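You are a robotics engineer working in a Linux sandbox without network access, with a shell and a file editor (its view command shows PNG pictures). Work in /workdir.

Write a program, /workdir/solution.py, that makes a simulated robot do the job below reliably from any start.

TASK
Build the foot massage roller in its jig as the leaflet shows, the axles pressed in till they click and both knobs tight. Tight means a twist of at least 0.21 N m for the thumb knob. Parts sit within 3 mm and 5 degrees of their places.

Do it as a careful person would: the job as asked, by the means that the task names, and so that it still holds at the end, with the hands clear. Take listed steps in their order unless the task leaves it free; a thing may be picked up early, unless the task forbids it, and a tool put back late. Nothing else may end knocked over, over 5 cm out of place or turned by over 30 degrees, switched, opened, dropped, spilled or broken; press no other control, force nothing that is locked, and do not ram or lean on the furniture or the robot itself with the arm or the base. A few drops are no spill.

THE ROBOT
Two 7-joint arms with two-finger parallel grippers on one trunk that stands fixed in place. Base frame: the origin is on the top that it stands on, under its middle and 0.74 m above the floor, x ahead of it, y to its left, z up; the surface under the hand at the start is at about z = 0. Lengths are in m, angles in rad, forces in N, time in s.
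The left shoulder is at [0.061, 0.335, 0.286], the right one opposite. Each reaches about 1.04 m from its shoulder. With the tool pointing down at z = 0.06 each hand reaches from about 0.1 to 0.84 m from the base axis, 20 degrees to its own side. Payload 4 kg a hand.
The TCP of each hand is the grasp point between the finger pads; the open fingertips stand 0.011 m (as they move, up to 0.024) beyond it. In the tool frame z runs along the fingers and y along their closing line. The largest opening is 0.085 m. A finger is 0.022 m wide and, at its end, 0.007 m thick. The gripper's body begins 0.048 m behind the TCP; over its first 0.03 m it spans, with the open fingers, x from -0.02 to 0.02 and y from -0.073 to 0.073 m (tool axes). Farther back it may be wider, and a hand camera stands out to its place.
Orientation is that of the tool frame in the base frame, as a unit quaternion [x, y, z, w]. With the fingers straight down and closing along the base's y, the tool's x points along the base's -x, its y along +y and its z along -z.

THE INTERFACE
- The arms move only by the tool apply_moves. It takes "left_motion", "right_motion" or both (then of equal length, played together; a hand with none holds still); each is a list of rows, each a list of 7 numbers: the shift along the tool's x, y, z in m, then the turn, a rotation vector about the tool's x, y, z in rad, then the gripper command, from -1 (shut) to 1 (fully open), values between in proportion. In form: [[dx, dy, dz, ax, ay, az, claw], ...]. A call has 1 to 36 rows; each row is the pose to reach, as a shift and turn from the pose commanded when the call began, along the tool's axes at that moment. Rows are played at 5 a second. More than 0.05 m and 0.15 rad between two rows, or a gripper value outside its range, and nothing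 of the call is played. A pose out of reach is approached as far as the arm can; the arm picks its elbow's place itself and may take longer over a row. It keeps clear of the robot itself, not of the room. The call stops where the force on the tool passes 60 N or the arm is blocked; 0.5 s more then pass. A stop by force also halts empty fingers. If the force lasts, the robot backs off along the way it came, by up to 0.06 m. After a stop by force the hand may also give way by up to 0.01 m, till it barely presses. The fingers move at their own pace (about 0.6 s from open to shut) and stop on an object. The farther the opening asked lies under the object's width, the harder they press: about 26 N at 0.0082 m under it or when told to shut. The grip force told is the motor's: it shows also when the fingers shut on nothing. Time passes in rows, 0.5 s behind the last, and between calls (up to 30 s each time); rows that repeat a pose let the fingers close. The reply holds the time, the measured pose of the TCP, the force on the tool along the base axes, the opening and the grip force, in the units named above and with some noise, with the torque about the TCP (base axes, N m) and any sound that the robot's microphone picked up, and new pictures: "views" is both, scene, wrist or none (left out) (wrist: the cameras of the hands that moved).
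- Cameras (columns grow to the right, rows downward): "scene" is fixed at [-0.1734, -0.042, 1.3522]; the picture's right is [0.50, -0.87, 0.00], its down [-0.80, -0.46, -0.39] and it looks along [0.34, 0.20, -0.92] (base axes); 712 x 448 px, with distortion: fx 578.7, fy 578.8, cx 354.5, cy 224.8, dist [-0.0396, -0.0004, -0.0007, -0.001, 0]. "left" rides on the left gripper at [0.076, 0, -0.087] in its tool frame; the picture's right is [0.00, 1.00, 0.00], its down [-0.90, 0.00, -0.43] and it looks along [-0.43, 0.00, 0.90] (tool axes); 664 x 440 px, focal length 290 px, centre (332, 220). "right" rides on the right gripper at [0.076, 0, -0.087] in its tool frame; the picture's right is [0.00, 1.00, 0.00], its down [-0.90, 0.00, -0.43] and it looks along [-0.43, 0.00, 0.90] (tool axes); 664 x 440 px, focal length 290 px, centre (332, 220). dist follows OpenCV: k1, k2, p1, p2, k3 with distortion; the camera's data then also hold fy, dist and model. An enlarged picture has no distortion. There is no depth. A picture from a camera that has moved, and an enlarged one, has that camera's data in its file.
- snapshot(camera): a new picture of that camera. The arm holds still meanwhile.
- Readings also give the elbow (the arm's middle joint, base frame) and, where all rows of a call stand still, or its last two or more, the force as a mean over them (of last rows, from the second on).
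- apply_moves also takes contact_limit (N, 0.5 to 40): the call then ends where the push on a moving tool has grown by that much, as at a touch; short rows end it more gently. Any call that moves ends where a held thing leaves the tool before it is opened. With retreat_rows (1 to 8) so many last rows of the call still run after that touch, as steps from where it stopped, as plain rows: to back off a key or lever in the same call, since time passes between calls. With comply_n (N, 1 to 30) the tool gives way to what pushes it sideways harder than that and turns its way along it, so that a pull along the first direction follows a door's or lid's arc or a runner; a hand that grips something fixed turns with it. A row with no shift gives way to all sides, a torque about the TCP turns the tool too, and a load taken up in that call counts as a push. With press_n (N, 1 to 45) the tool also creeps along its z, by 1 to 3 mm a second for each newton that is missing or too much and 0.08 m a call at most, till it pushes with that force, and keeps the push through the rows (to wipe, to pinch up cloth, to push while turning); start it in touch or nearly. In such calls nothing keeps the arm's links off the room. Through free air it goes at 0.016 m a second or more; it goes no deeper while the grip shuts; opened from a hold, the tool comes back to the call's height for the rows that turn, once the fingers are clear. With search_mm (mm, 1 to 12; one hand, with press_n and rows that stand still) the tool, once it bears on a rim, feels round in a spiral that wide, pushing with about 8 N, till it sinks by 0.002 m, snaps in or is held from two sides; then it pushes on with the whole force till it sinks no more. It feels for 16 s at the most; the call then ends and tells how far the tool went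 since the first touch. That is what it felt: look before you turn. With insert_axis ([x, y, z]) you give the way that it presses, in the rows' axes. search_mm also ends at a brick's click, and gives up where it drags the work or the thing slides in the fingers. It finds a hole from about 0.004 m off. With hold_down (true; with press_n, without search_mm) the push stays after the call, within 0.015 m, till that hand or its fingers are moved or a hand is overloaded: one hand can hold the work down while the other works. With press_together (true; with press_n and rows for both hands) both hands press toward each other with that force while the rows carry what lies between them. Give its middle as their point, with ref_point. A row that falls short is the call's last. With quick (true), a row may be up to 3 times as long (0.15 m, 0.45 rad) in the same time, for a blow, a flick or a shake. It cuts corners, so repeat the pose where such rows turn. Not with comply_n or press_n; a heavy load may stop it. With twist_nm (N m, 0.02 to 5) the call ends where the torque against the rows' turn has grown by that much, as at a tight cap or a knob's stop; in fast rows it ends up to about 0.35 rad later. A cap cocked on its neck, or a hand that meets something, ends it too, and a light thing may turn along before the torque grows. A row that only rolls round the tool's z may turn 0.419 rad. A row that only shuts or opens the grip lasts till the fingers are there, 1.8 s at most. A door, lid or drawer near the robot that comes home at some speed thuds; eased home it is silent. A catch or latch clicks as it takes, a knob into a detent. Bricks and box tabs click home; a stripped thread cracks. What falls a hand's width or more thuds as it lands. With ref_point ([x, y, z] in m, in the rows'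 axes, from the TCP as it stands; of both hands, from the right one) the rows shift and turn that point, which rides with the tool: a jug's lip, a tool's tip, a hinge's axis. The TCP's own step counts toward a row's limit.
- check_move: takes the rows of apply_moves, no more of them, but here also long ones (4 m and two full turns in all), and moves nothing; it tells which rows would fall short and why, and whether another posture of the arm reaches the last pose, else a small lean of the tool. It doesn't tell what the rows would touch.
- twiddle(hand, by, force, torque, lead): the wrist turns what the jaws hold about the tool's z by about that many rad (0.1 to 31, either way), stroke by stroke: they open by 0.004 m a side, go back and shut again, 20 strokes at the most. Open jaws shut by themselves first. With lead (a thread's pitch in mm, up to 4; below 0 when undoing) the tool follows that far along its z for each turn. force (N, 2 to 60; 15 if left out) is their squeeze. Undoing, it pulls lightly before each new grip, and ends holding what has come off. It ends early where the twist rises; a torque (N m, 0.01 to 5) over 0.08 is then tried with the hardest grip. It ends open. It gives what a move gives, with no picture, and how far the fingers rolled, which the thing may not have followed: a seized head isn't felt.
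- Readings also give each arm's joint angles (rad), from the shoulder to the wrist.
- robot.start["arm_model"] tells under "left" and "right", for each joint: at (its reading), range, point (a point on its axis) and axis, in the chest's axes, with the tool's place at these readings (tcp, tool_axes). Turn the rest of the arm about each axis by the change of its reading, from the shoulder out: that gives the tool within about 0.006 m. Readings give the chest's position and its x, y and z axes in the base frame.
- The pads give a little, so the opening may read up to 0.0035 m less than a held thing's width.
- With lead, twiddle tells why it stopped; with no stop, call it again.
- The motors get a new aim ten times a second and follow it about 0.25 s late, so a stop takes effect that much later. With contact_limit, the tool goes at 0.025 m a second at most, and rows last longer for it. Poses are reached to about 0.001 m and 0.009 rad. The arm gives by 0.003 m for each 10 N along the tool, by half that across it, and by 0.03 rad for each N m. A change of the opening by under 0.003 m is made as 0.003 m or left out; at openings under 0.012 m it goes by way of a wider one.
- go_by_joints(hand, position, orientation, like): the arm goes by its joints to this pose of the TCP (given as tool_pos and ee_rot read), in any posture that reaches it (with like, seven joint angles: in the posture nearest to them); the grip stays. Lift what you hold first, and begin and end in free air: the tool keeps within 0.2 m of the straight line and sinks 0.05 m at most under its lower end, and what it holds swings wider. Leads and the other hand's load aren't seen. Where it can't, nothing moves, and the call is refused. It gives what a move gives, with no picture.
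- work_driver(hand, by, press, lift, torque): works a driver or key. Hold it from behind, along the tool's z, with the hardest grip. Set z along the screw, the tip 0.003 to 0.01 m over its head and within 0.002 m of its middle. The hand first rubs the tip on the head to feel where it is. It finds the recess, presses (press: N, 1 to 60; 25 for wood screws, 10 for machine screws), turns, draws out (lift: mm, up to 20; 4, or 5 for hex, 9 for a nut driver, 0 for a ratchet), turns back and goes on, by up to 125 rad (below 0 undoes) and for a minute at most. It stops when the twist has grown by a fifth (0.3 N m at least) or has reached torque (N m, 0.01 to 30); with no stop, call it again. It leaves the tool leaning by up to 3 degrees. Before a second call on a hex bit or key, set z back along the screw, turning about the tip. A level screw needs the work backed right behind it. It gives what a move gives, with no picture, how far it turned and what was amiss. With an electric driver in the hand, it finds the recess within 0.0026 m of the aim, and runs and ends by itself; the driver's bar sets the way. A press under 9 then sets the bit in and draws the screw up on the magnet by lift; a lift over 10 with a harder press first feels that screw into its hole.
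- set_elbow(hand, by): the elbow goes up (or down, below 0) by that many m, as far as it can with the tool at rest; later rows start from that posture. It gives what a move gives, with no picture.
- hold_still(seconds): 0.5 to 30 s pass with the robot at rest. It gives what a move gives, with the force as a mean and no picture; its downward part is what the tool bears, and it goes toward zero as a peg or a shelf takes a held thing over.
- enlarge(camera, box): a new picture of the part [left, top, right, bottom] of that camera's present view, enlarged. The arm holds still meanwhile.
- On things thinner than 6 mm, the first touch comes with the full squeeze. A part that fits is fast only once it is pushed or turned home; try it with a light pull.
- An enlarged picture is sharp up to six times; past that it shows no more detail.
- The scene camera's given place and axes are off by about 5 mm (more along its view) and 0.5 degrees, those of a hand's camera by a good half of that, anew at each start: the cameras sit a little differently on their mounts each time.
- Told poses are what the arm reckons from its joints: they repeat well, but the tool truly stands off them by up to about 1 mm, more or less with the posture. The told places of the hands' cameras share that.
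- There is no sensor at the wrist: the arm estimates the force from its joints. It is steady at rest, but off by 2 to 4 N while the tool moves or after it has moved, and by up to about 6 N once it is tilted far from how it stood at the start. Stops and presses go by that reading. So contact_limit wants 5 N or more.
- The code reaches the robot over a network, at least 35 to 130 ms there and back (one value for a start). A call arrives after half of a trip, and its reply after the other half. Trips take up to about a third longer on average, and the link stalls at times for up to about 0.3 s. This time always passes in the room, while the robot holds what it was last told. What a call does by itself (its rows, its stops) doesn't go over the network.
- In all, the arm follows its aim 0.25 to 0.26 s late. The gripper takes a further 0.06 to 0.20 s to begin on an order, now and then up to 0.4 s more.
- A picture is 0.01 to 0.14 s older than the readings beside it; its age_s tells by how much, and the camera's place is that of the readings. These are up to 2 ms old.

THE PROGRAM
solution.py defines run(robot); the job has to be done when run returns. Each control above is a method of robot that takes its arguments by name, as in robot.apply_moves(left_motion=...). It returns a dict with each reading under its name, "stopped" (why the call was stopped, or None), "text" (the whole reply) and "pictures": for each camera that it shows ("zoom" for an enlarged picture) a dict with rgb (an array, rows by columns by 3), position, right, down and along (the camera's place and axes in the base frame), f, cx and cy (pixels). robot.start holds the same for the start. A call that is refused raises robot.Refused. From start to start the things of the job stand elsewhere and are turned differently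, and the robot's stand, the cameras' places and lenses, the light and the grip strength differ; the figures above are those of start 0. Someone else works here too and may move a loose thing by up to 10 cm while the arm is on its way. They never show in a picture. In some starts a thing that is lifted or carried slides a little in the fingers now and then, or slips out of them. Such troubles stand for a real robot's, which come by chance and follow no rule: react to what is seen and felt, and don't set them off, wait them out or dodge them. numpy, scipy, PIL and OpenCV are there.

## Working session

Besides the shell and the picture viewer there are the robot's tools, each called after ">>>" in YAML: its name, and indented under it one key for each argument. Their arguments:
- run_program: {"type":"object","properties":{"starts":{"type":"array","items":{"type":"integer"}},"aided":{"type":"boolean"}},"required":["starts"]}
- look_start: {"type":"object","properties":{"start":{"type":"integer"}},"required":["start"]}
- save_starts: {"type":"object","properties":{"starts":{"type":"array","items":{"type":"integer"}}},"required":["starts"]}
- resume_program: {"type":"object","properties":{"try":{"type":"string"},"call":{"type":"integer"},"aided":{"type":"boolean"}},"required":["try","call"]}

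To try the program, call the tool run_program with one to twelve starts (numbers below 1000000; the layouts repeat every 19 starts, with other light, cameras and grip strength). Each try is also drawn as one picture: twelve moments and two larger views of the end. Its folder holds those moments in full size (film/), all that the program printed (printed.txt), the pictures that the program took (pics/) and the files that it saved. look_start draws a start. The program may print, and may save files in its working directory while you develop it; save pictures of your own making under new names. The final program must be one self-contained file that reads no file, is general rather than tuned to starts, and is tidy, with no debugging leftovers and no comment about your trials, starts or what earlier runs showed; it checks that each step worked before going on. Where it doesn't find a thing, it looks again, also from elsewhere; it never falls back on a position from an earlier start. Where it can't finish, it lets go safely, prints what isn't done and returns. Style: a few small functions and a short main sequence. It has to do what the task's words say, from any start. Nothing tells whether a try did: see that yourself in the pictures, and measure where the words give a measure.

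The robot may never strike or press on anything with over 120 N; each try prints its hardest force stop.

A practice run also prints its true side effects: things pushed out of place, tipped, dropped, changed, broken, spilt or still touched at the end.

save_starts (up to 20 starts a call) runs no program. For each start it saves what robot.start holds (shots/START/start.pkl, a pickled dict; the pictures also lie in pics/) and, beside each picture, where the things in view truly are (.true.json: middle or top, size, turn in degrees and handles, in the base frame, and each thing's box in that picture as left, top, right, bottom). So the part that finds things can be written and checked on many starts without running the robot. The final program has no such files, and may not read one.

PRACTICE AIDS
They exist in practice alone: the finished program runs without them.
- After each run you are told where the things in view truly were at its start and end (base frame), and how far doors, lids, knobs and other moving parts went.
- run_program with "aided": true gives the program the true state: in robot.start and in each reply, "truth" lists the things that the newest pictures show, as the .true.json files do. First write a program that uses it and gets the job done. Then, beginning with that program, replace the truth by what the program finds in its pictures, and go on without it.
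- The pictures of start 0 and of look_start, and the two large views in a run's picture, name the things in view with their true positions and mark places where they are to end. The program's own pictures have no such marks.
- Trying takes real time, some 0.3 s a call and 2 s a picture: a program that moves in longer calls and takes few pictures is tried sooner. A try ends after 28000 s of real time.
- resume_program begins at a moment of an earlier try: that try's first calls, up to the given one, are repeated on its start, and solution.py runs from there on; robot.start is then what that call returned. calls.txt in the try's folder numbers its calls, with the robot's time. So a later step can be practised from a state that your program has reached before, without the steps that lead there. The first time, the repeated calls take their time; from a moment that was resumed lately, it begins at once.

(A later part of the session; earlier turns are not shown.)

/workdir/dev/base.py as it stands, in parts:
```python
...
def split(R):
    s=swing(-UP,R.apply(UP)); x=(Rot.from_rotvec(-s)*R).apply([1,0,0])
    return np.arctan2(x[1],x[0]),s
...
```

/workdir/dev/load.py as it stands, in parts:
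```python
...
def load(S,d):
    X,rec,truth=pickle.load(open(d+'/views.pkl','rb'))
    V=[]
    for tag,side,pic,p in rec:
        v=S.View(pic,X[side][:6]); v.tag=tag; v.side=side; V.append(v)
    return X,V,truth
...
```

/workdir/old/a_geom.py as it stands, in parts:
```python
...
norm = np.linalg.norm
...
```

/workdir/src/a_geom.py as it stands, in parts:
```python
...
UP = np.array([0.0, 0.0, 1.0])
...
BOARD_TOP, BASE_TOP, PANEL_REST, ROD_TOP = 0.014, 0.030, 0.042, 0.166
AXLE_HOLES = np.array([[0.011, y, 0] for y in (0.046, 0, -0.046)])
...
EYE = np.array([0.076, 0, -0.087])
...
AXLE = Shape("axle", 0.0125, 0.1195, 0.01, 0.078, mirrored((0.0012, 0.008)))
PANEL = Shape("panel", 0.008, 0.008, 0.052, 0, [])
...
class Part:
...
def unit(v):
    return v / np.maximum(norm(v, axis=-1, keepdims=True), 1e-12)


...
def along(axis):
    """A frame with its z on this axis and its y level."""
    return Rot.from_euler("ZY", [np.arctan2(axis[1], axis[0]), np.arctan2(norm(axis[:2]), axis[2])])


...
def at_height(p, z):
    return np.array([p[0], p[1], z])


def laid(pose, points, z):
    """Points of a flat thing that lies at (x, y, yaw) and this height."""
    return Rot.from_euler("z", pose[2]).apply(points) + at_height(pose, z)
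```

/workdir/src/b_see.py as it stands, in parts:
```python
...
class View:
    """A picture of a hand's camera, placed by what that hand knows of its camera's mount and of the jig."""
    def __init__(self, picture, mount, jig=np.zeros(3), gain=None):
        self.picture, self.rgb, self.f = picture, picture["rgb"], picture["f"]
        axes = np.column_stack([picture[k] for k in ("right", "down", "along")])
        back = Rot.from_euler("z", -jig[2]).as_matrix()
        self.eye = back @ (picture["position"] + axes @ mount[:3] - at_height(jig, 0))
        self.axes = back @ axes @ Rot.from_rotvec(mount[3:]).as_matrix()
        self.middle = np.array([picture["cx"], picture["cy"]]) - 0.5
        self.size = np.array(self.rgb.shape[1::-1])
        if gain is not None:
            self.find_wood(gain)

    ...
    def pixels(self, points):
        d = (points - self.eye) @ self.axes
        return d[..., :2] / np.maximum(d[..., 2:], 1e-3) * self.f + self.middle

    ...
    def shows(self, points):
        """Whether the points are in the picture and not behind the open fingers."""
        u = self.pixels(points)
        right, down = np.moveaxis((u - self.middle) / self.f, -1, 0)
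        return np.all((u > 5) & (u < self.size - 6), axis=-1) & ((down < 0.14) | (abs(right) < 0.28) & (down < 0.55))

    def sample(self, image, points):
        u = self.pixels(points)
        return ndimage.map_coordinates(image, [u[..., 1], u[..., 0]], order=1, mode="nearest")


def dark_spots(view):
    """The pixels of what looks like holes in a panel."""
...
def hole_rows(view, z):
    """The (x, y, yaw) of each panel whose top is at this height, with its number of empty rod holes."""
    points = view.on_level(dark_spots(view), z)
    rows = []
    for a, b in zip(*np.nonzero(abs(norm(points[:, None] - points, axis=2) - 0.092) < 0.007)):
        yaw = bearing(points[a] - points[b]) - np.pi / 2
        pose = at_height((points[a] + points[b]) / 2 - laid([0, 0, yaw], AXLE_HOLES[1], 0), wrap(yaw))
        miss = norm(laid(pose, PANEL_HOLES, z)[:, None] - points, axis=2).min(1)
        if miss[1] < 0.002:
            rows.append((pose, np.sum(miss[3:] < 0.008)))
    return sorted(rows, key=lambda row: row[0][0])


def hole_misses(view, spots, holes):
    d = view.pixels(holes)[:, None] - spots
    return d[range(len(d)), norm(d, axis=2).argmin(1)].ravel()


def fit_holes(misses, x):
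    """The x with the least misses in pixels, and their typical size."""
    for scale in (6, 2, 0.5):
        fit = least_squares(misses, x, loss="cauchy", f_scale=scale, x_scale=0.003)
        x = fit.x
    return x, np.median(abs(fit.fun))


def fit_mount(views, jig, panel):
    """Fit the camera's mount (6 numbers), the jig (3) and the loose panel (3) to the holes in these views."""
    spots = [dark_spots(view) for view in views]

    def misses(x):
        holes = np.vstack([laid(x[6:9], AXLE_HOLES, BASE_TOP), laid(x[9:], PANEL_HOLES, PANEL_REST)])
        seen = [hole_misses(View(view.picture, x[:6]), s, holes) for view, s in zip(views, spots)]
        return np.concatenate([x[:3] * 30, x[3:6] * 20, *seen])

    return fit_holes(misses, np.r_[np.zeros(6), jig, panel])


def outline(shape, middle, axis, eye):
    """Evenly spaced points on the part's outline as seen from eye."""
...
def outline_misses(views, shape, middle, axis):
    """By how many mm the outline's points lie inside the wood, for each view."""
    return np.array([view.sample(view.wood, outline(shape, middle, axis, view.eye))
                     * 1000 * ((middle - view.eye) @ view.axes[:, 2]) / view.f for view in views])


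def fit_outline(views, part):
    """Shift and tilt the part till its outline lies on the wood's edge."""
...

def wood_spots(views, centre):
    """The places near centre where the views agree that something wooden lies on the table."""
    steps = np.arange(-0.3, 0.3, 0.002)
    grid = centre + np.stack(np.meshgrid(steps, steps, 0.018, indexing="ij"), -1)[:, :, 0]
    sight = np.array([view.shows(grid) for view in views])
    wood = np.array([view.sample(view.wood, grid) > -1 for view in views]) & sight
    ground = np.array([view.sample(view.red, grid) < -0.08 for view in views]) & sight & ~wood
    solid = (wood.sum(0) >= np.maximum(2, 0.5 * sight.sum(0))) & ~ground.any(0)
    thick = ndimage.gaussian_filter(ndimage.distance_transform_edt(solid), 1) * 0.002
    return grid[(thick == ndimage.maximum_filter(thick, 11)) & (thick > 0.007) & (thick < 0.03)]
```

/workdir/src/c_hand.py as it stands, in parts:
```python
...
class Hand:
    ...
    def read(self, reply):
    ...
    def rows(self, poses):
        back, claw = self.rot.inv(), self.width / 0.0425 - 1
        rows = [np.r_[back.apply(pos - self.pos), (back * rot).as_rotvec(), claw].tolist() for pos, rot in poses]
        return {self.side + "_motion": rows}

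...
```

```bash
cd /workdir; cut -c1-170 runs/010_start31/printed.txt | head -12; grep -h "^left\|^right" runs/010_*/printed.txt | awk '{printf "%.2f ",$NF}'; grep -L xx runs/010_*/printed.txt | xargs grep -h -v "^None\|^left\|^right\|^ " | tr '\n' ' '
cat > dev/cases.py <<'E'
import sys,glob,pickle,types,time,cv2,numpy as np
np.set_printoptions(suppress=True,linewidth=200)
S=types.ModuleType('S'); sys.modules['S']=S
exec(compile(''.join(open(f).read() for f in sorted(glob.glob('/workdir/src/*.py'))),'all','exec'),S.__dict__)
def unpack(p,cal):
    p=dict(p); p['rgb']=cv2.imdecode(p['rgb'],1); return S.View(p,*cal)
def crop(v,p,half=0.03,n=160,img=None):
    u=v.pixels(np.array(p)); h=half*v.f/((p-v.eye)@v.axes[:,2]); s=n/2/h
    return cv2.warpAffine(v.rgb if img is None else img,np.array([[s,0,n/2-s*u[0]],[0,s,n/2-s*u[1]]]),(n,n),flags=cv2.INTER_CUBIC)[:,:,::-1].copy(), lambda q:(q-u)*s+n/2
def sheet(ims,c=12,name='/workdir/dev/m.png'):
    ims=ims+[ims[0]*0]*(-len(ims)%c); cv2.imwrite(name,np.vstack([np.hstack(ims[i:i+c]) for i in range(0,len(ims),c)]))
def sides(pat='runs/010_*'):
    for d in sorted(glob.glob('/workdir/'+pat)):
        rec,T=pickle.load(open(d+'/views.pkl','rb'))
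        for r in rec:
            j=r['cal'][1]; TT=[]
            for t in T:
                t=dict(t); t['c']=S.Rot.from_euler('z',-j[2]).apply(np.array(t['centre'])-[j[0],j[1],0])
                if any(k in t['name'] for k in ('ed roller','knob','sleeve','axle')) and (t['c'][1]>0)==(r['side']=='left') and all(np.linalg.norm(t['c']-u['c'])>0.01 for u in TT): TT.append(t)
            yield int(d.split('start')[-1]),r,TT
E
cat > dev/t7.py <<'E'
from cases import *
for st,r,T in sides():
    sp=np.array(r['spots']); miss=[(t['name'],t['c'].round(3)) for t in T if np.linalg.norm((sp-t['c'])[:,:2],axis=1).min()>0.008]
    extra=[(p[:2].round(3).tolist(),len(z)) for p,z in zip(sp,r['zoom']) if min(np.linalg.norm((p-t['c'])[:2]) for t in T)>0.008]
    print(st,r['side'][0],len(T),''.join(str(len(z)) for z in r['zoom']),miss,extra)
E
echo; python dev/t7.py
```

```text
right [4.5, 3.2, -4.9, -1.4, 0.1, -1.2, 272.6, 86.5, -0.9, 417.4, 86.5, 0.7] 0.05391107563083608
None [0.001 0.007 0.003] [0.754, 0.644, -0.298, 0.934, 0.293, 2.054, 2.084] 26.1
None [-0.     0.004  0.004] [0.271, -0.171, -0.211, 1.723, -0.016, 1.543, 2.658] 28.0
None [0.005 0.002 0.004] [0.012, 0.651, 0.037, 1.009, -0.229, 1.981, 2.752] 30.8
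None [0.001 0.002 0.006] [0.417, 0.401, 1.393, 1.691, -0.546, 1.873, -1.948] 41.9
5
left [3.7, 0.6, -3.2, 0.4, -1.0, 10.5, 271.1, 88.9, -6.8, 416.2, 87.9, -5.7] 0.10893506668111286
None [-0.002  0.002  0.005] [0.017, 0.468, -0.981, 1.428, 0.501, 1.916, 2.08] 87.2
None [0.026 0.015 0.003] [-0.421, -0.154, -0.206, 1.721, -0.01, 1.574, -2.714] 97.9
None [0.002 0.004 0.002] [-0.229, 0.7, -0.143, 0.904, 0.082, 2.053, -2.707] 99.8
None [-0.001  0.006  0.002] [-0.932, 0.485, -0.103, 1.243, -0.197, 1.869, -2.211] 101.7
10
0.06 0.05 0.05 0.20 0.03 0.05 0.05 0.09 0.09 0.06 0.08 0.08 0.11 0.13 0.07 0.08 0.12 0.08 0.05 0.11 0.04 0.10 0.13 0.08 5 10 6 10 6 10 5 10 6 10 6 10 13 0 5 10 5 10 5 10 7 10 6 10 
20 r 6 44444 [('spacer sleeve', array([ 0.141, -0.22 ,  0.069])), ('spacer sleeve', array([ 0.14 , -0.3  ,  0.069]))] [([-0.06, -0.354], 4)]
20 l 10 3444444444 [] []
21 r 7 444444 [('spacer sleeve', array([ 0.138, -0.219,  0.069]))] []
21 l 10 4444444444 [] []
22 r 5 444444 [('spacer sleeve', array([ 0.14 , -0.3  ,  0.069]))] [([-0.07, -0.208], 4), ([0.004, -0.204], 4)]
22 l 10 4444444444 [] []
23 r 6 44444 [('spacer sleeve', array([ 0.139, -0.22 ,  0.069])), ('spacer sleeve', array([ 0.14 , -0.3  ,  0.069]))] [([-0.116, -0.258], 4)]
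23 l 10 4444444444 [] []
24 r 5 444444 [('spacer sleeve', array([ 0.141, -0.221,  0.069]))] [([-0.056, -0.186], 4), ([-0.006, -0.342], 4)]
24 l 10 3444444444 [] []
25 r 5 444444 [('spacer sleeve', array([ 0.139, -0.221,  0.069]))] [([-0.108, -0.36], 4), ([0.01, -0.208], 4)]
25 l 10 4444444444 [] []
26 r 12 4444444444444 [('dark studded roller', array([ 0.256, -0.024,  0.032])), ('pale studded roller', array([ 0.012, -0.079,  0.032])), ('pale studded roller', array([ 0.281, -0.105,  0.032])), ('dark studded roller', array([-0.058, -0.116,  0.017])), ('pale studded roller', array([ 0.117, -0.11 ,  0.032])), ('spacer sleeve', array([-0.004, -0.567,  0.069])), ('spacer sleeve', array([-0.039, -0.639,  0.069])), ('roller axle', array([-0.072, -0.512,  0.085])), ('roller axle', array([-0.1  , -0.57 ,  0.085])), ('roller axle', array([-0.129, -0.629,  0.085]))] [([0.055, -0.2], 4), ([0.055, -0.265], 4), ([0.055, -0.33], 4), ([-0.052, -0.342], 4), ([-0.04, -0.318], 4), ([-0.024, -0.284], 4), ([0.102, -0.366], 4), ([0.112, -0.344], 4), ([0.13, -0.308], 4), ([0.242, -0.42], 4), ([0.252, -0.398], 4)]Traceback (most recent call last):
  File "/workdir/dev/t7.py", line 3, in <module>
    sp=np.array(r['spots']); miss=[(t['name'],t['c'].round(3)) for t in T if np.linalg.norm((sp-t['c'])[:,:2],axis=1).min()>0.008]
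                                                                                             ~~^~~~~~~
ValueError: operands could not be broadcast together with shapes (0,) (3,) 
```

```bash
cd /workdir && grep "^right\|^left" runs/010_start26/printed.txt; ls runs/010_start26/pics | grep png | head -8 | tr '\n' ' '; cat > dev/t8.py <<'E'
from cases import *
import json
def pic(f):
    j=json.load(open(f[:-4]+'.json')); p={k:np.array(j[k]) for k in ('position','right','down','along','f','cx','cy') if k in j}; p['rgb']=cv2.imread(f)[:,:,::-1]; return p
if __name__=='__main__':
  ims=[]
  for d in sorted(glob.glob('runs/010_*')):
    f=sorted(glob.glob(d+'/pics/*_right.png'))[1]; v=S.View(pic(f),np.zeros(6))
    print(d[-2:],[(p.round(3).tolist(),int(n)) for p,n in S.hole_rows(v,0.03) if abs(p[2])<1.5])
    if d[-2:] in('26','25'): ims.append(cv2.imread(f))
  sheet(ims,2)
E
python dev/t8.py
```

```text
right [1.4, -0.8, 5.3, -4.1, 3.9, -1.3, 168.5, 480.1, 451.6, 416.1, 188.3, 3.8] 0.10512947962300956
left [-0.9, -1.4, 2.6, 2.6, -3.6, 2.2, 172.9, 477.3, 509.2, 418.1, 187.2, 1.8] 0.12639624228147284
000_left.png 000_right.png 000_scene.png 003_right.png 006_right.png 008_right.png 011_right.png 013_right.png 20 [([0.271, 0.188, -0.002], 0), ([0.421, 0.19, 0.002], 2)]
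21 [([0.223, 0.239, -0.007], 0), ([0.372, 0.242, -0.003], 2)]
22 [([0.272, 0.09, 0.007], 0), ([0.419, 0.091, 0.008], 2)]
23 [([0.272, 0.19, -0.004], 0), ([0.423, 0.193, -0.001], 2)]
24 [([0.271, 0.186, 0.002], 0), ([0.42, 0.189, 0.006], 2)]
25 [([0.27, -0.012, -0.0], 0), ([0.422, -0.016, 0.005], 2)]
26 [([0.191, 0.497, 1.082], 0), ([0.268, 0.186, 0.0], 0), ([0.42, 0.188, 0.004], 2)]
29 [([0.277, 0.283, 0.015], 0), ([0.425, 0.288, -0.002], 2)]
30 [([0.27, 0.187, -0.001], 0), ([0.421, 0.189, 0.004], 2)]
31 [([0.271, 0.083, -0.001], 0), ([0.419, 0.082, 0.003], 2)]
33 [([0.22, 0.235, -0.001], 0), ([0.368, 0.239, 0.006], 2)]
34 [([0.225, 0.14, 0.001], 0), ([0.372, 0.142, 0.002], 2)]
```

View /workdir/dev/m.png

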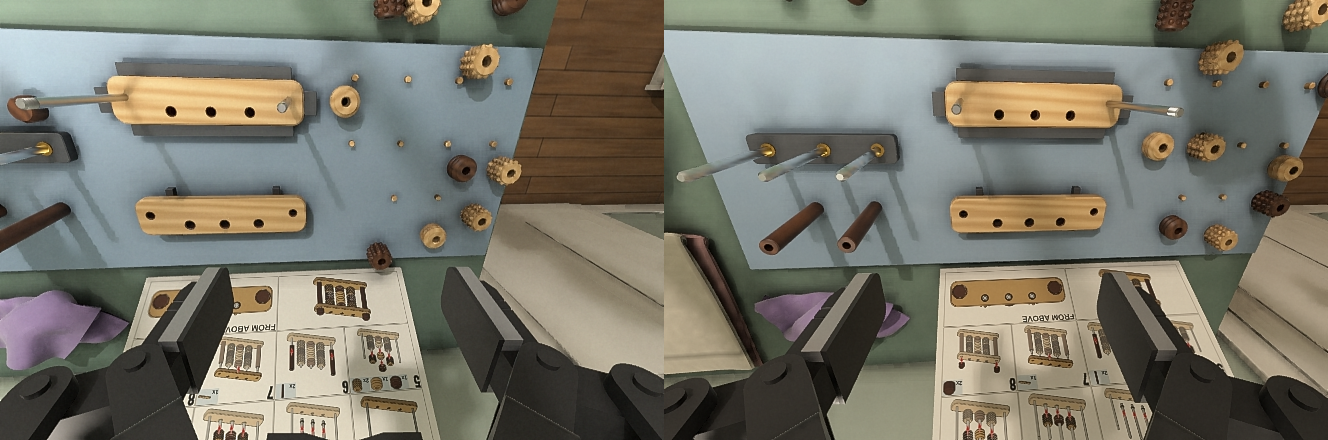

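```bash
cd /workdir && mv runs/010_start26 runs/x010_start26 && python - <<'E'
s=open('src/b_see.py').read()
s=s.replace('''        if miss[1] < 0.002:
            rows.append''','''        between = laid(pose, AXLE_HOLES / 2 - [0.01, 0, 0], z)
        red, blue = (view.sample(view.rgb[..., k], between) for k in (0, 2))
        if miss[1] < 0.002 and np.all(red > 1.3 * blue):
            rows.append''')
s=s.replace("np.median(abs(fit.fun))","np.percentile(abs(fit.fun), 75)")
s+='''def misfit(views, part):
    """How badly the part explains the views, in about mm of outline."""
    miss = outline_misses(views, part.shape, part.middle, part.axis)
    cost, on_edge = abs(miss.clip(-3, 2)).mean(), abs(miss) < 2.5
    if on_edge.mean() < 0.35 or not 0 < part.middle[2] < 0.085:
        return np.inf
    if part.shape is not STUDDED:
        ripple = np.median(abs(miss - ndimage.gaussian_filter1d(miss, 2, mode="wrap"))[on_edge])
        cost += 3 * max(ripple - 0.15, 0)
    if part.shape is KNOB:
        insert = part.middle + part.frame.apply([[x, y, -KNOB.foot] for x in (-0.004, 0.004) for y in (-0.004, 0.004)])
        for view in views:
            facing = unit(part.middle - view.eye) @ part.axis > 0.3
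            brass = np.mean(view.sample(view.pale, insert if facing else face(view, part)) > 0.25)
            cost += (1 - brass if facing else min(4 * brass, 1)) / len(views)
    return cost


def face(view, part):
    """Points that the view sees well inside the part's outline."""
    rim = outline(part.shape, part.middle, part.axis, view.eye)
    return part.middle + (rim - part.middle) * np.resize([0.3, 0.55, 0.8], (len(rim), 1))


def identify(views, spot):
    """The part that these close views show at the spot, or None."""
    axes = [UP, -UP] + [laid([0, 0, turn], [1, 0, 0], 0) for turn in np.arange(8) * np.pi / 4]
    guesses = [Part(AXLE, at_height(spot, BASE_TOP))]
    guesses += [Part(shape, at_height(spot, 0.008 + (shape.foot if axis[2] else shape.width / 2)), along(axis))
                for shape in (STUDDED, RIBBED, SLEEVE, KNOB) for axis in (axes if shape is KNOB else axes[1:6])]
    part = min((fit_outline(views, guess) for guess in guesses), key=lambda fit: misfit(views, fit))
    part.cost = misfit(views, part)
    part.pale = np.median([view.sample(view.pale, face(view, part)) for view in views])
    return part


'''
open('src/b_see.py','w').write(s)
E
cat > dev/t7.py <<'E'
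from cases import *
from multiprocessing import Pool
def f(a):
    st,r,T=a; out=[]
    for p,z in zip(r['spots'],r['zoom']):
        V=[unpack(q,r['cal']) for q in z]; P=S.identify(V,p); t=min(T,key=lambda t:np.linalg.norm((P.middle-t['c'])[:2])); c=t['c']-[0,0,0.0535*('axle' in t['name'])]; e=(P.middle-c)*1000
        tilt=np.degrees(np.arccos(P.axis[2] if P.shape is S.KNOB else abs(P.axis[2]))); known=np.linalg.norm(e[:2])<12
        tt=t['tilt'] if 'knob' in t['name'] else min(t['tilt'],180-t['tilt'])
        bad=P.cost>0.9 or tilt>5 or known and (P.shape.name not in t['name'] or abs(e).max()>2.5 or abs(tilt-tt)>5)
        ims=[]
        if bad:
            for v in V:
                c,g=crop(v,P.middle,0.035,128); cv2.polylines(c,[(g(v.pixels(S.outline(P.shape,P.middle,P.axis,v.eye)))*8).astype(np.int32)],True,(0,255,0),1,cv2.LINE_AA,3); ims.append(c)
            ims+=[c*0]*(4-len(ims))
        out.append((P.shape.name,P.cost,P.pale,tilt,e if known else None,bad and f"{st} {P.shape.name} {P.middle.round(3)} c {P.cost:.2f} tilt {tilt:.0f} "+(f"{t['name']} {tt} {e.round(1)}" if known else '?'),ims))
    return out
R=sum(Pool(2).imap(f,sides(sys.argv[1] if sys.argv[1:] else 'runs/010_*')),[])
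for n in sorted({r[0] for r in R}):
    L=[r for r in R if r[0]==n]; E=np.array([r[4] for r in L if r[4] is not None]); p=np.array([r[2] for r in L])
    print(n,len(L),'cost',np.percentile([r[1] for r in L],[50,90,100]).round(2),'pale',p[p<0].max(initial=-1).round(2),p[p>0].min(initial=1).round(2),'err',E.mean(0).round(1),E.std(0).round(1))
for r in R:
    if r[5]: print(r[5])
sheet(sum([r[6] for r in R],[])[:120])
E
time python dev/t7.py | head -50
```

```text
axle 33 cost [0.6  0.75 0.92] pale -1.0 0.36 err [ 0.1  0.2 -1.5] [0.8 0.9 0.7]
knob 22 cost [0.45 0.62 0.81] pale -0.14 0.05 err [ 0.9 -0.   0.3] [0.9 1.1 0.4]
ribbed roller 44 cost [0.29 0.56 0.61] pale -0.07 0.13 err [-0.4  0.3  1. ] [0.9 0.7 0.7]
sleeve 7 cost [0.92 0.96 0.98] pale -0.14 1.0 err [-0.1  0.4 -0.1] [0.8 0.6 0.6]
studded roller 66 cost [0.58 0.75 0.97] pale -0.07 0.13 err [-0.4  0.2  0.7] [1.  0.8 0.8]
20 axle [ 0.054 -0.2    0.03 ] c 0.71 tilt 12 roller axle 0 [-1.1 -0.2 -2. ]
20 axle [ 0.055 -0.33   0.03 ] c 0.59 tilt 10 roller axle 0 [-0.2 -0.7 -1.6]
20 studded roller [-0.116  0.166  0.017] c 0.38 tilt 90 dark studded roller 90 [-0.4  0.4  0.4]
20 studded roller [-0.092  0.409  0.025] c 0.78 tilt 27 pale studded roller 27 [0.1 0.6 0.8]
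21 axle [ 0.054 -0.199  0.029] c 0.71 tilt 19 roller axle 0 [ 0.4 -0.2 -2.1]
21 knob [-0.109 -0.308  0.011] c 0.60 tilt 176 thumb knob 180 [ 1.4 -1.4 -0.4]
21 studded roller [-0.097  0.169  0.021] c 0.72 tilt 2 dark studded roller 0 [-1.7  0.   2.7]
21 studded roller [-0.099  0.395  0.021] c 0.74 tilt 3 pale studded roller 0 [-2.5 -0.7  3. ]
21 ribbed roller [-0.     0.327  0.03 ] c 0.48 tilt 1 dark ribbed roller 0 [-2.4  0.2  2.9]
21 ribbed roller [0.101 0.293 0.03 ] c 0.54 tilt 2 pale ribbed roller 0 [-2.5  0.8  2.5]
21 studded roller [0.103 0.373 0.034] c 0.62 tilt 0 pale studded roller 0 [-2.9  0.7  2.3]
21 studded roller [0.178 0.373 0.034] c 0.74 tilt 3 pale studded roller 0 [-3.3  1.   1.9]
21 studded roller [0.21  0.234 0.033] c 0.73 tilt 3 dark studded roller 0 [-2.6  1.6  1.1]
22 axle [ 0.054 -0.199  0.029] c 0.65 tilt 21 roller axle 0 [-0.9  0.6 -2.4]
22 axle [ 0.054 -0.33   0.029] c 0.72 tilt 18 roller axle 0 [-0.5  0.1 -2. ]
22 sleeve [ 0.14  -0.219  0.069] c 0.94 tilt 1 spacer sleeve 0 [-0.2  0.8 -0.3]
22 studded roller [-0.105  0.235  0.017] c 0.56 tilt 87 pale studded roller 90 [ 1.  -0.8  0.3]
23 axle [ 0.056 -0.2    0.031] c 0.75 tilt 8 roller axle 0 [ 1.1  0.2 -1. ]
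23 studded roller [0.078 0.408 0.033] c 0.90 tilt 2 pale studded roller 0 [-1.6  0.8  1. ]
24 axle [ 0.055 -0.199  0.031] c 0.68 tilt 8 roller axle 0 [-1.   1.6 -0.7]
24 sleeve [ 0.14 -0.3   0.07] c 0.91 tilt 0 spacer sleeve 0 [-1.4  1.3  0.6]
24 studded roller [-0.112  0.356  0.017] c 0.46 tilt 88 pale studded roller 90 [ 0.5  1.4 -0. ]
24 studded roller [-0.11   0.242  0.017] c 0.43 tilt 87 pale studded roller 90 [ 0.2  1.3 -0.5]
25 axle [ 0.054 -0.2    0.03 ] c 0.72 tilt 16 roller axle 0 [ 0.   0.9 -1.5]
25 axle [ 0.054 -0.33   0.03 ] c 0.73 tilt 15 roller axle 0 [ 0.5  0.7 -1.6]
25 sleeve [ 0.139 -0.3    0.069] c 0.94 tilt 0 spacer sleeve 0 [0.4 0.9 0.2]
25 studded roller [-0.112  0.212  0.017] c 0.80 tilt 89 dark studded roller 90 [0.5 0.2 0. ]
29 axle [ 0.055 -0.2    0.03 ] c 0.59 tilt 6 roller axle 0 [-0.3 -0.9 -1.8]
29 axle [ 0.056 -0.33   0.029] c 0.56 tilt 5 roller axle 0 [ 0.2 -1.2 -2.1]
30 axle [ 0.051 -0.199  0.03 ] c 0.80 tilt 14 roller axle 0 [-1.4  1.4 -1.6]
30 axle [ 0.052 -0.33   0.03 ] c 0.54 tilt 9 roller axle 0 [ 0.9  0.8 -1.7]
30 knob [-0.087 -0.348  0.018] c 0.39 tilt 30 thumb knob 36 [ 1.  -0.5  1.1]
31 axle [ 0.055 -0.199  0.03 ] c 0.64 tilt 11 roller axle 0 [ 0.  -0.9 -1.1]
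31 axle [ 0.055 -0.329  0.031] c 0.92 tilt 10 roller axle 0 [ 0.2 -0.9 -0.8]
33 axle [ 0.055 -0.2    0.028] c 0.75 tilt 22 roller axle 0 [-1.1 -0.2 -3.6]
33 axle [ 0.056 -0.265  0.029] c 0.57 tilt 4 roller axle 0 [-0.6 -0.6 -2.7]
33 axle [ 0.056 -0.331  0.029] c 0.54 tilt 7 roller axle 0 [-0.4 -0.9 -2.5]
33 knob [-0.086 -0.301  0.01 ] c 0.53 tilt 6 ?
33 sleeve [ 0.141 -0.3    0.068] c 0.92 tilt 0 spacer sleeve 0 [-0.9 -0.5 -0.5]
33 sleeve [ 0.141 -0.219  0.068] c 0.98 tilt 1 spacer sleeve 0 [-0.1  0.  -1.3]
33 studded roller [-0.068  0.412  0.032] c 0.97 tilt 2 pale studded roller 0 [-0.1 -1.4  0.1]
34 axle [ 0.057 -0.2    0.03 ] c 0.69 tilt 5 roller axle 0 [ 1.3  1.3 -1.4]
34 axle [ 0.057 -0.33   0.03 ] c 0.64 tilt 14 roller axle 0 [ 0.8  1.2 -1.3]
real	2m43.209s
user	5m2.979s
sys	0m1.078s
```

View /workdir/dev/m.png

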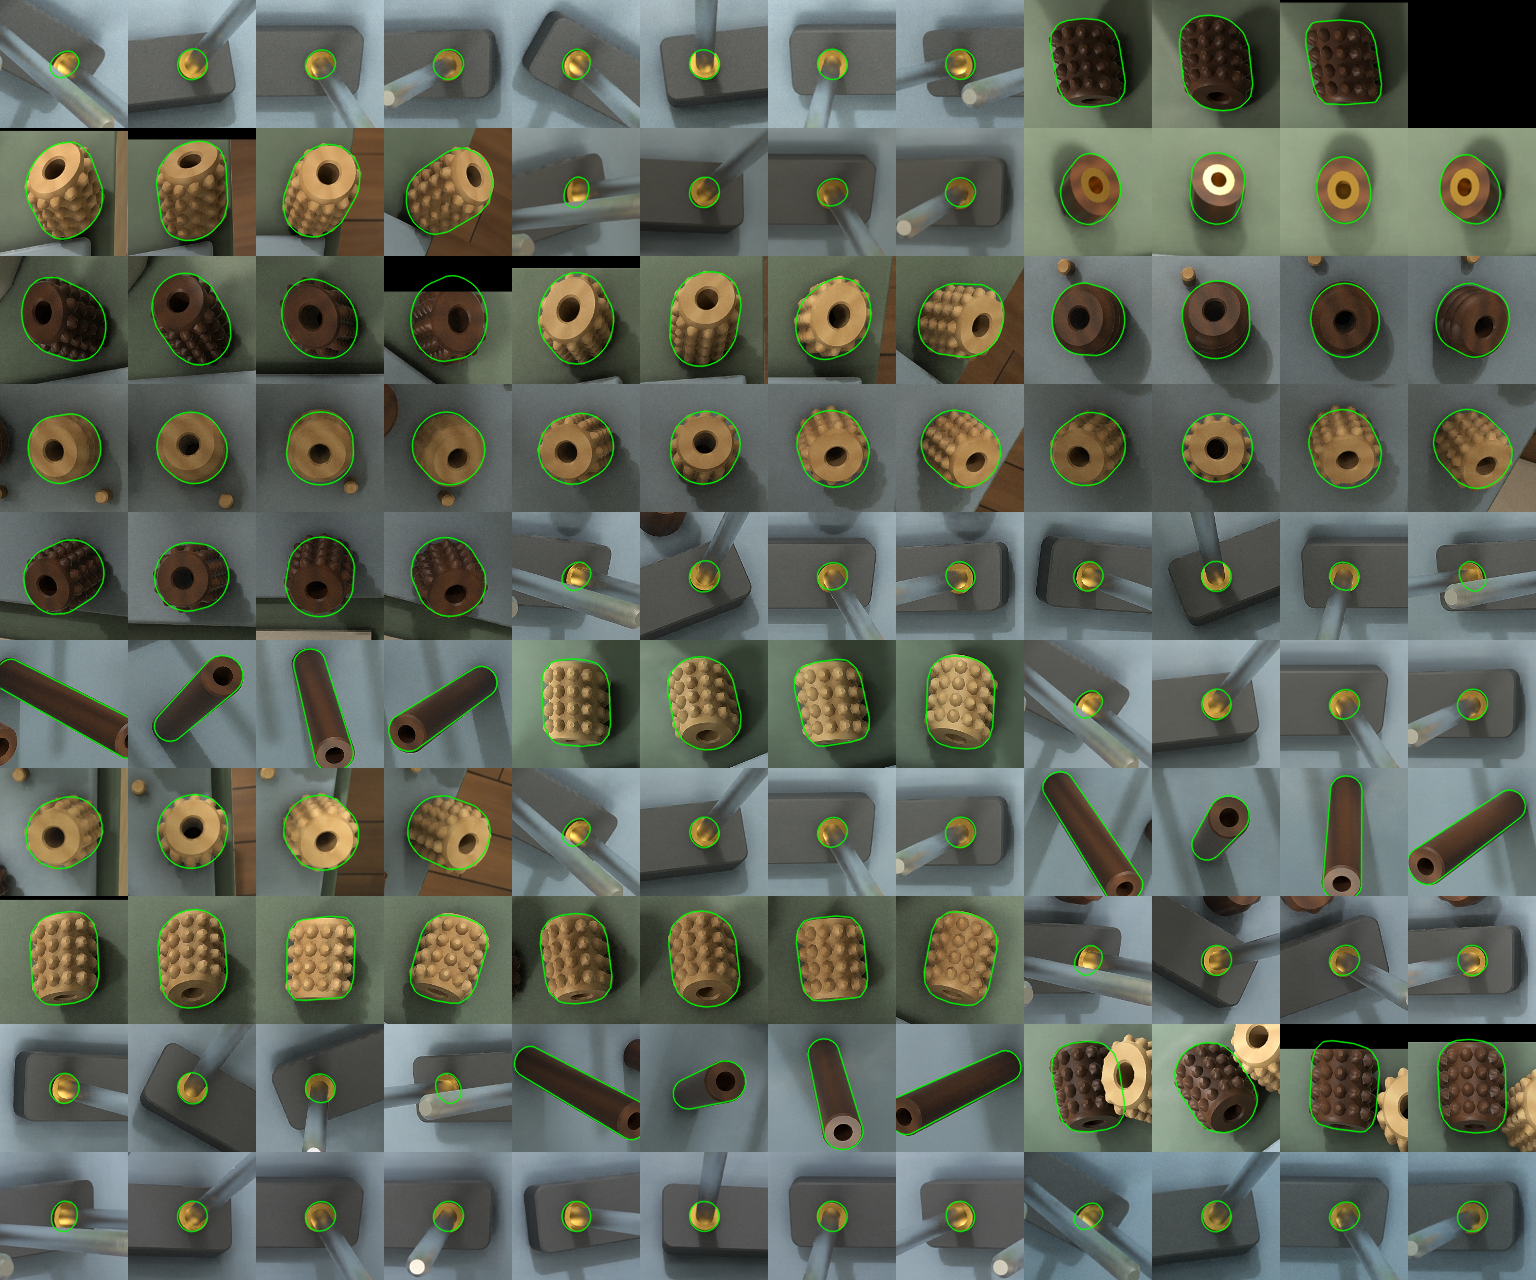

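```bash
cd /workdir && cat > dev/t9.py <<'E'
from cases import *
from t8 import pic
for d in sorted(glob.glob('runs/010_*')):
    rec,T=pickle.load(open(d+'/views.pkl','rb')); P=np.array([t['centre'] for t in T if t['name']=='side panel'][0]); P[2]=0; J=P-[0.145,0,0]
    for side,k in (('right',2),('left',1)):
        V=[S.View(pic(f),np.zeros(6)) for f in sorted(glob.glob(d+f'/pics/*_{side}.png'))[k:k+4]]
        x,m=S.fit_mount(V,J,P)
        holes=np.vstack([S.laid(x[6:9],S.AXLE_HOLES,0.03),S.laid(x[9:],S.PANEL_HOLES,0.042)])
        r=[np.linalg.norm(S.hole_misses(S.View(v.picture,x[:6]),S.dark_spots(v),holes).reshape(-1,2),axis=1) for v in V]
        print(d[-2:],side[0],((x-np.r_[np.zeros(6),J,P])*1000).round(1),round(m,2),[(int((q<1).sum()),round(float(np.median(q)),2)) for q in r])
E
python dev/t9.py
```

```text
20 r [-1.   1.4 -0.7  1.5  2.5 -2.9 -0.8 -0.5  1.1 -0.8 -0.3  2. ] 0.09 [(8, 0.08), (8, 0.1), (8, 0.13), (8, 0.1)]
20 l [ 1.7 -2.1  1.  -3.3 -0.6  3.1  0.   1.1 -2.6 -0.1  0.8 -1.9] 0.08 [(8, 0.1), (8, 0.09), (8, 0.06), (8, 0.09)]
21 r [ -1.2  -0.6  -1.2  -3.8   2.3 -10.6   1.   -1.    3.5   0.9  -0.4   6.2] 0.08 [(8, 0.09), (8, 0.05), (8, 0.05), (8, 0.09)]
21 l [-3.  -1.  -5.1  5.4 -1.9 -3.7 -1.   1.4  3.3 -1.1  2.   4.3] 0.25 [(8, 0.28), (8, 0.34), (8, 0.22), (8, 0.35)]
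22 r [-1.2  1.3 -7.7 -3.8 -1.6  3.2 -0.2 -0.2  1.4 -0.2  0.   2.6] 0.06 [(8, 0.07), (8, 0.05), (8, 0.05), (8, 0.06)]
22 l [-0.  -1.6 -0.2  0.6 -2.5  1.4  0.4 -0.2 -0.1  0.3 -0.2  0.8] 0.08 [(8, 0.09), (8, 0.08), (8, 0.07), (8, 0.09)]
23 r [-2.9  0.4  0.  -1.5  3.7 -1.8  0.9  0.2 -2.   0.9  0.1 -0.2] 0.1 [(8, 0.12), (8, 0.09), (8, 0.1), (8, 0.1)]
23 l [-2.3 -1.5  1.2 -0.1  0.5  4.4 -0.5  1.8 -1.5 -0.7  1.6 -0.6] 0.19 [(8, 0.16), (8, 0.21), (8, 0.15), (8, 0.25)]
24 r [ 2.2  0.7 -2.3 -1.3  0.8  3.7 -0.8  1.1 -1.1 -0.8  1.  -0.4] 0.16 [(8, 0.17), (8, 0.22), (8, 0.09), (8, 0.23)]
24 l [-1.6 -1.8 -5.5  2.8  3.   5.2  0.  -0.  -4.4 -0.  -0.5 -2.8] 0.1 [(8, 0.1), (8, 0.12), (8, 0.1), (8, 0.11)]
25 r [-2.7  0.7  4.5 -3.   4.4 -1.1  0.9  0.3  1.7  0.8  0.6  3.1] 0.11 [(8, 0.13), (8, 0.12), (8, 0.11), (8, 0.13)]
25 l [-5.1  1.   2.5  0.7  5.6 -6.6  0.9  0.8  3.1  0.8  1.3  4.1] 0.13 [(8, 0.14), (8, 0.15), (8, 0.12), (8, 0.14)]
29 r [-0.1 -1.  -6.2  1.3  6.4 -6.5 -0.1 -1.2 -1.4 -0.1 -1.3  0.7] 0.12 [(8, 0.11), (8, 0.11), (8, 0.13), (8, 0.14)]
29 l [ 1.2 -3.2 -4.8 -6.   4.4 -0.1  0.4  0.3  0.4  0.3  0.5  2.3] 0.14 [(8, 0.11), (8, 0.16), (8, 0.13), (8, 0.18)]
30 r [-2.2  0.   1.  -1.7 14.3 -7.7  0.1  0.1 11.6  0.2  1.9 13. ] 0.2 [(8, 0.13), (8, 0.18), (8, 0.24), (8, 0.43)]
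30 l [-3.1 -1.7 -3.  -4.   5.9 -5.7 -1.  -0.7  4.8 -1.   0.1  6.2] 0.12 [(8, 0.14), (8, 0.15), (8, 0.14), (8, 0.09)]
31 r [ 4.5  3.2 -4.9 -1.4  0.1 -1.2  0.6 -1.5 -0.9  0.4 -1.5  0.7] 0.09 [(8, 0.09), (8, 0.1), (8, 0.1), (8, 0.09)]
31 l [ 3.7  0.6 -3.2  0.4 -1.  10.5 -0.9  0.9 -6.8 -0.8 -0.1 -5.7] 0.16 [(8, 0.2), (8, 0.17), (8, 0.13), (8, 0.21)]
33 r [ 1.6  0.9 -1.7 -1.4 -1.7  1.4 -0.8 -0.2 -2.7 -0.8 -0.4 -0.2] 0.06 [(8, 0.09), (8, 0.07), (8, 0.04), (8, 0.08)]
33 l [ 1.  -2.9  3.9 -0.9  3.3 -1.1  0.4 -0.4  1.6  0.3 -0.   3.5] 0.15 [(8, 0.11), (8, 0.22), (8, 0.18), (8, 0.17)]
34 r [ 0.8 -0.1 -6.6 -0.7 -4.6  4.9  0.2  1.3 -4.4  0.1  0.8 -2.3] 0.21 [(8, 0.27), (8, 0.22), (8, 0.16), (8, 0.31)]
34 l [-0.5 -0.3  2.3 -4.5  0.7 11.8 -0.6  0.6 -7.2 -0.7 -0.4 -6.1] 0.14 [(8, 0.14), (8, 0.18), (8, 0.08), (8, 0.16)]
```

```bash
cd /workdir && python - <<'E'
s=open('src/b_see.py').read()
s=s.replace('''        back = Rot.from_euler("z", -jig[2]).as_matrix()
        self.eye = back @ (picture["position"] + axes @ mount[:3] - at_height(jig, 0))
        self.axes = back @ axes @ Rot.from_rotvec(mount[3:]).as_matrix()
''','''        back, sag = Rot.from_euler("z", -jig[2]), at_height(mount[6:], 0)
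        self.eye = back.apply(picture["position"] + axes @ mount[:3] + np.cross(UP, sag) * EYE[2] - at_height(jig, 0))
        self.axes = (back * Rot.from_rotvec(sag)).as_matrix() @ axes @ Rot.from_rotvec(mount[3:6]).as_matrix()
''')
s=s.replace('''"""Fit the camera's mount (6 numbers), the jig (3) and the loose panel (3) to the holes in these views."""''','''"""Fit the camera's mount (shift, turn, the wrist's sag: 8 numbers), the jig (3) and the loose panel (3)."""''')
s=s.replace("laid(x[6:9], AXLE_HOLES, BASE_TOP), laid(x[9:], PANEL","laid(x[8:11], AXLE_HOLES, BASE_TOP), laid(x[11:], PANEL").replace("View(view.picture, x[:6])","View(view.picture, x[:8])").replace("x[3:6] * 20","x[3:8] * 20").replace("np.zeros(6), jig, panel","np.zeros(8), jig, panel")
open('src/b_see.py','w').write(s)
E
sed -i 's/np.zeros(6)/np.zeros(8)/g; s/x\[6:9\]/x[8:11]/; s/x\[9:\]/x[11:]/; s/x\[:6\]/x[:8]/; s/,\[(int((q<1).*/)/' dev/t9.py; sed -i 's/np.zeros(6)/np.zeros(8)/' src/c_hand.py dev/t8.py; python dev/t9.py; python dev/t8.py | cut -c1-100 | head -3
```

```text
20 r [-1.1  1.4 -0.7  1.5  2.7 -3.1  0.9  0.7 -0.9 -0.4  1.4 -1.  -0.1  2.1] 0.09
20 l [ 1.7 -2.1  1.  -3.3 -0.6  3.  -0.7 -1.2  0.3  0.9 -2.6  0.2  0.6 -1.8] 0.06
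21 r [-1.3 -0.3 -1.2 -2.6  2.2 -7.7  0.6  1.2  0.7 -0.7  0.7  0.6 -0.4  3.2] 0.05
21 l [-3.  -1.2 -5.2  4.8 -2.  -4.1 -4.7  1.4 -1.4  0.2  3.4 -1.4  0.9  5.5] 0.11
22 r [-1.2  1.3 -7.7 -3.8 -1.7  3.2  0.2 -0.5 -0.  -0.2  1.4 -0.1  0.   2.6] 0.05
22 l [-0.  -1.5 -0.2  0.7 -2.5  1.6  0.5 -0.1  0.4 -0.1 -0.3  0.4 -0.1  0.5] 0.07
23 r [-2.9  0.4  0.  -1.5  3.9 -1.9  0.2  0.9  0.7  0.3 -1.8  0.7  0.1 -0.1] 0.08
23 l [-2.4 -1.4  1.1  0.3  0.4  5.8 -3.6 -1.7 -0.1  1.  -3.  -0.3  0.6 -1.7] 0.1
24 r [ 2.3  0.6 -2.3 -1.5  0.2  4.1 -1.4 -2.6 -0.1  0.8 -1.9 -0.2  0.6 -0.8] 0.07
24 l [-1.6 -1.8 -5.5  2.7  3.   5.2 -1.3 -0.5  0.2 -0.4 -4.4  0.1 -0.9 -2.6] 0.08
25 r [-2.7  0.8  4.5 -2.9  4.3 -1.1 -1.6  1.4  0.5 -0.1  1.6  0.4  0.3  3.5] 0.05
25 l [-5.   1.1  2.5  0.9  5.3 -6.3 -1.3  1.9  0.4  0.5  2.6  0.4  1.   3.9] 0.07
29 r [-0.1 -1.  -6.   1.7  6.4 -5.9  1.7 -0.7  0.1 -0.7 -1.8  0.  -0.9 -0.1] 0.07
29 l [ 1.1 -3.1 -4.7 -5.6  4.4  0.9  1.1 -2.   0.9  0.7 -0.4  0.8  0.8  1. ] 0.07
30 r [-2.3 -0.   1.  -1.9 14.9 -8.3 -0.9  2.5 -0.6 -0.2 12.5 -0.4  1.7 14. ] 0.19
30 l [-3.2 -1.7 -3.  -4.   5.9 -5.7 -1.2 -0.3 -0.9 -1.   4.6 -0.9 -0.2  6.4] 0.1
31 r [ 4.5  3.2 -4.9 -1.5  0.  -1.6 -1.1  0.2  0.5 -1.8 -0.6  0.4 -1.8  1.2] 0.08
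31 l [ 3.8  0.6 -3.2  0.4 -1.3 10.8 -1.8  1.  -1.1  0.5 -7.3 -1.1 -0.5 -5.9] 0.13
33 r [ 1.7  0.9 -1.7 -1.6 -1.7  0.8 -0.7  0.1 -0.8 -0.4 -2.2 -0.9 -0.5  0.5] 0.06
33 l [ 1.  -2.8  4.  -0.5  3.3 -0.5  0.4 -1.7  0.8 -0.2  1.   0.7  0.1  2.7] 0.13
34 r [ 0.6 -0.  -6.6 -0.5 -3.9  5.1  2.2  2.6 -0.5  1.9 -4.2 -0.5  1.4 -2.6] 0.1
34 l [-0.5 -0.3  2.3 -4.5  0.7 11.8 -1.7 -0.6 -0.5  0.2 -7.3 -0.6 -0.8 -5.8] 0.11
20 [([0.271, 0.188, -0.002], 0), ([0.421, 0.19, 0.002], 2)]
21 [([0.223, 0.239, -0.007], 0), ([0.372, 0.242, -0.003], 2)]
22 [([0.272, 0.09, 0.007], 0), ([0.419, 0.091, 0.008], 2)]
```

```bash
cd /workdir && python - <<'E'
s=open('src/b_see.py').read()
a=s.index('def wood_spots'); b=s.index('def misfit')
s=s[:a]+'''def wood_spots(views, centre):
    """The places near centre where the views agree that something wooden stands out from the table."""
    steps = np.arange(-0.28, 0.28, 0.002)
    grid = centre + np.stack(np.meshgrid(steps, steps, 0.019, indexing="ij"), -1)[:, :, 0]
    sight = np.array([view.shows(grid) for view in views])
    wood = np.array([view.sample(view.wood, grid) > -2 for view in views]) & sight
    ground = np.any([view.sample(view.red, grid) < -0.08 for view in views] & sight & ~wood, axis=0)
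    solid = (wood.sum(0) >= np.maximum(2, 0.5 * sight.sum(0))) & ~ground
    thick = ndimage.gaussian_filter(ndimage.distance_transform_edt(solid), 1) * 0.002
    on_table = ndimage.uniform_filter(1.0 * ground, 35) > 0.25
    return grid[(thick == ndimage.maximum_filter(thick, 11)) & (thick > THICK) & on_table], thick[(thick == ndimage.maximum_filter(thick, 11)) & (thick > THICK) & on_table]
THICK=0.004

'''+s[b:]
open('src/b_see.py','w').write(s)
E
sed -i 's/return S.View(p,\*cal)/return S.View(p,np.resize(np.r_[cal[0],0,0],8),*cal[1:])/' dev/cases.py
cat > dev/t10.py <<'E'
from cases import *
import collections
D=collections.defaultdict(list)
for st,r,T in sides():
    W=[unpack(p,r['cal']) for p in r['wide']]; sg=1 if r['side']=='left' else -1
    P,th=S.wood_spots(W,np.array([0.05,0.29*sg,0])); used=np.zeros(len(P),bool)
    for t in T+[dict(name='x old',c=p) for p in r['spots']]:
        m=np.linalg.norm((P-t['c'])[:,:2],axis=1)<0.012; used|=m; D[t['name'].split()[-1]].append(th[m].max(initial=0))
    for p,t in zip(P[~used],th[~used]):
        k='panel' if abs(p[1])<0.125 and -0.04<p[0]<0.18 else 'peg' if min(abs(p[0]-x) for x in (-0.03,0.05,0.13))<0.006 and abs((p[1]-0.176+0.034)%0.068-0.034)<0.006 and 0<p[1]<0.4 else 'other'
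        D[k].append(t)
        if k=='other' and t>0.006: print(st,p[:2].round(2),t.round(4),end='; ')
print()
for k,v in D.items(): print(k,len(v),(np.percentile(v,[0,10,50,90,100])*1000).round(1))
E
python dev/t10.py
```

```text
20 [ 0.19 -0.47] 0.0081; 20 [ 0.21 -0.47] 0.0071; 20 [ 0.21 -0.47] 0.0071; 20 [ 0.25 -0.48] 0.0122; 20 [ 0.31 -0.48] 0.0091; 20 [0.33 0.26] 0.0071; 20 [0.33 0.44] 0.0145; 21 [ 0.19 -0.47] 0.0111; 21 [ 0.21 -0.47] 0.011; 21 [ 0.21 -0.47] 0.011; 21 [0.31 0.44] 0.0061; 21 [0.33 0.25] 0.0071; 22 [ 0.19 -0.48] 0.0111; 22 [ 0.25 -0.47] 0.0118; 22 [0.33 0.26] 0.0071; 23 [ 0.19 -0.47] 0.008; 23 [ 0.21 -0.47] 0.0066; 23 [ 0.22 -0.47] 0.0066; 23 [ 0.23 -0.47] 0.0068; 23 [ 0.26 -0.47] 0.0094; 23 [ 0.3  -0.47] 0.0066; 23 [ 0.31 -0.47] 0.0066; 23 [0.33 0.25] 0.0066; 23 [0.33 0.44] 0.0131; 24 [ 0.19 -0.47] 0.0089; 24 [ 0.28 -0.48] 0.0123; 24 [ 0.3  -0.48] 0.0107; 24 [0.33 0.26] 0.0064; 24 [0.33 0.44] 0.0105; 25 [ 0.2  -0.47] 0.011; 25 [ 0.23 -0.47] 0.0118; 25 [ 0.25 -0.47] 0.0115; 25 [ 0.29 -0.47] 0.0106; 25 [ 0.33 -0.47] 0.0105; 29 [ 0.2  -0.47] 0.0123; 30 [ 0.19 -0.47] 0.0097; 30 [ 0.31 -0.47] 0.006; 30 [0.33 0.44] 0.0125; 31 [ 0.2  -0.47] 0.0105; 31 [ 0.2  -0.47] 0.0105; 31 [ 0.2  -0.47] 0.0105; 31 [ 0.2  -0.47] 0.0105; 31 [ 0.2  -0.47] 0.0105; 31 [ 0.21 -0.47] 0.0105; 31 [ 0.21 -0.47] 0.0105; 31 [ 0.24 -0.47] 0.0113; 31 [ 0.31 -0.47] 0.0085; 31 [ 0.31 -0.47] 0.0085; 31 [ 0.32 -0.47] 0.0085; 31 [ 0.32 -0.47] 0.0085; 31 [ 0.32 -0.47] 0.0085; 31 [ 0.32 -0.47] 0.0085; 31 [ 0.32 -0.47] 0.0085; 31 [ 0.33 -0.47] 0.0085; 31 [ 0.33 -0.47] 0.0085; 31 [0.33 0.26] 0.0071; 33 [ 0.19 -0.48] 0.0106; 33 [ 0.22 -0.48] 0.0105; 33 [ 0.22 -0.48] 0.0105; 33 [0.33 0.26] 0.0066; 34 [ 0.2  -0.48] 0.0167; 34 [ 0.33 -0.47] 0.0065; 34 [0.33 0.26] 0.0087; 34 [0.33 0.44] 0.009; 
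sleeve 22 [6.8 6.9 7.4 7.8 8.1]
axle 33 [ 6.9  7.1  8.4  9.3 10.7]
knob 8 [12.5 12.9 13.6 15.4 15.8]
old 172 [ 6.9  8.  16.9 19.2 20.7]
other 71 [ 4.3  6.   8.7 11.8 16.7]
roller 110 [14.  16.  17.9 19.3 20.7]
peg 58 [4.  4.  4.3 5.  5.5]
panel 1 [11. 11. 11. 11. 11.]
```

```bash
cd /workdir && grep -h -i "snap\|heard" runs/007_start9/printed.txt runs/005_start9/printed.txt| head -2 | cut -c1-400; grep -h "keys\|rolled" runs/008_start9/printed.txt | head -4 | cut -c1-500; python - <<'E'
import pickle
s=pickle.load(open('shots/0/start.pkl','rb')); print(list(s.keys()))
E
```

```text
 pressed t 23.5 r [283.6 236.6 106.7] sw [ 0.013 -0.004] F [ 0.5 -3.2 15.7] M [0.21, 0.3, 0.05] gap 0.0099 25.8 ['heard: snap']
 pressed t 43.5 r [283.7 190.3 106.4] sw [ 0.008 -0.003] F [-2.4 -3.  12.9] M [0.42, 0.03, -0.03] gap 0.0099 25.9 ['heard: snap']
 tw t 183.5 r [269.1 282.5 188.2] sw [-0.013  0.003] F [ 2.3 -1.9 -1.8] M [0.28, 0.28, -0.02] gap 0.044 0.1 ['fingers rolled: 15.882', 'strokes: 6']
 tw t 255.8 r [269.1 281.7 186.7] sw [-0.006  0.01 ] F [ 1.  -2.3  0.2] M [0.37, 0.17, 0.03] gap 0.0418 0.1 ['fingers rolled: 15.708', 'strokes: 6']
 tw t 304.8 r [269.4 281.9 185.7] sw [-0.012  0.016] F [ 1.1 -3.2 -0.3] M [0.49, 0.0, -0.1] gap 0.0418 0.0 ['fingers rolled: 6.51', 'strokes: 5', 'stopped: the twist at the wrist rose to the torque asked for']
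 tw t 316.5 r [269.4 282.  185.9] sw [-0.013  0.016] F [ 0.3 -2.3 -1.2] M [0.37, 0.07, -0.11] gap 0.0418 0.1 ['fingers rolled: 0.035', 'strokes: 2', 'stopped: the twist at the wrist rose to the torque asked for']
['stopped', 'text', 'time', 'left_tool_pos', 'left_ee_rot', 'left_wrist_force', 'left_moment', 'left_finger_gap', 'left_gripper_force', 'left_joint angles', 'left_elbow', 'right_tool_pos', 'right_ee_rot', 'right_wrist_force', 'right_moment', 'right_finger_gap', 'right_gripper_force', 'right_joint angles', 'right_elbow', 'chest position', 'chest axes', 'pictures', 'arm_model']
```

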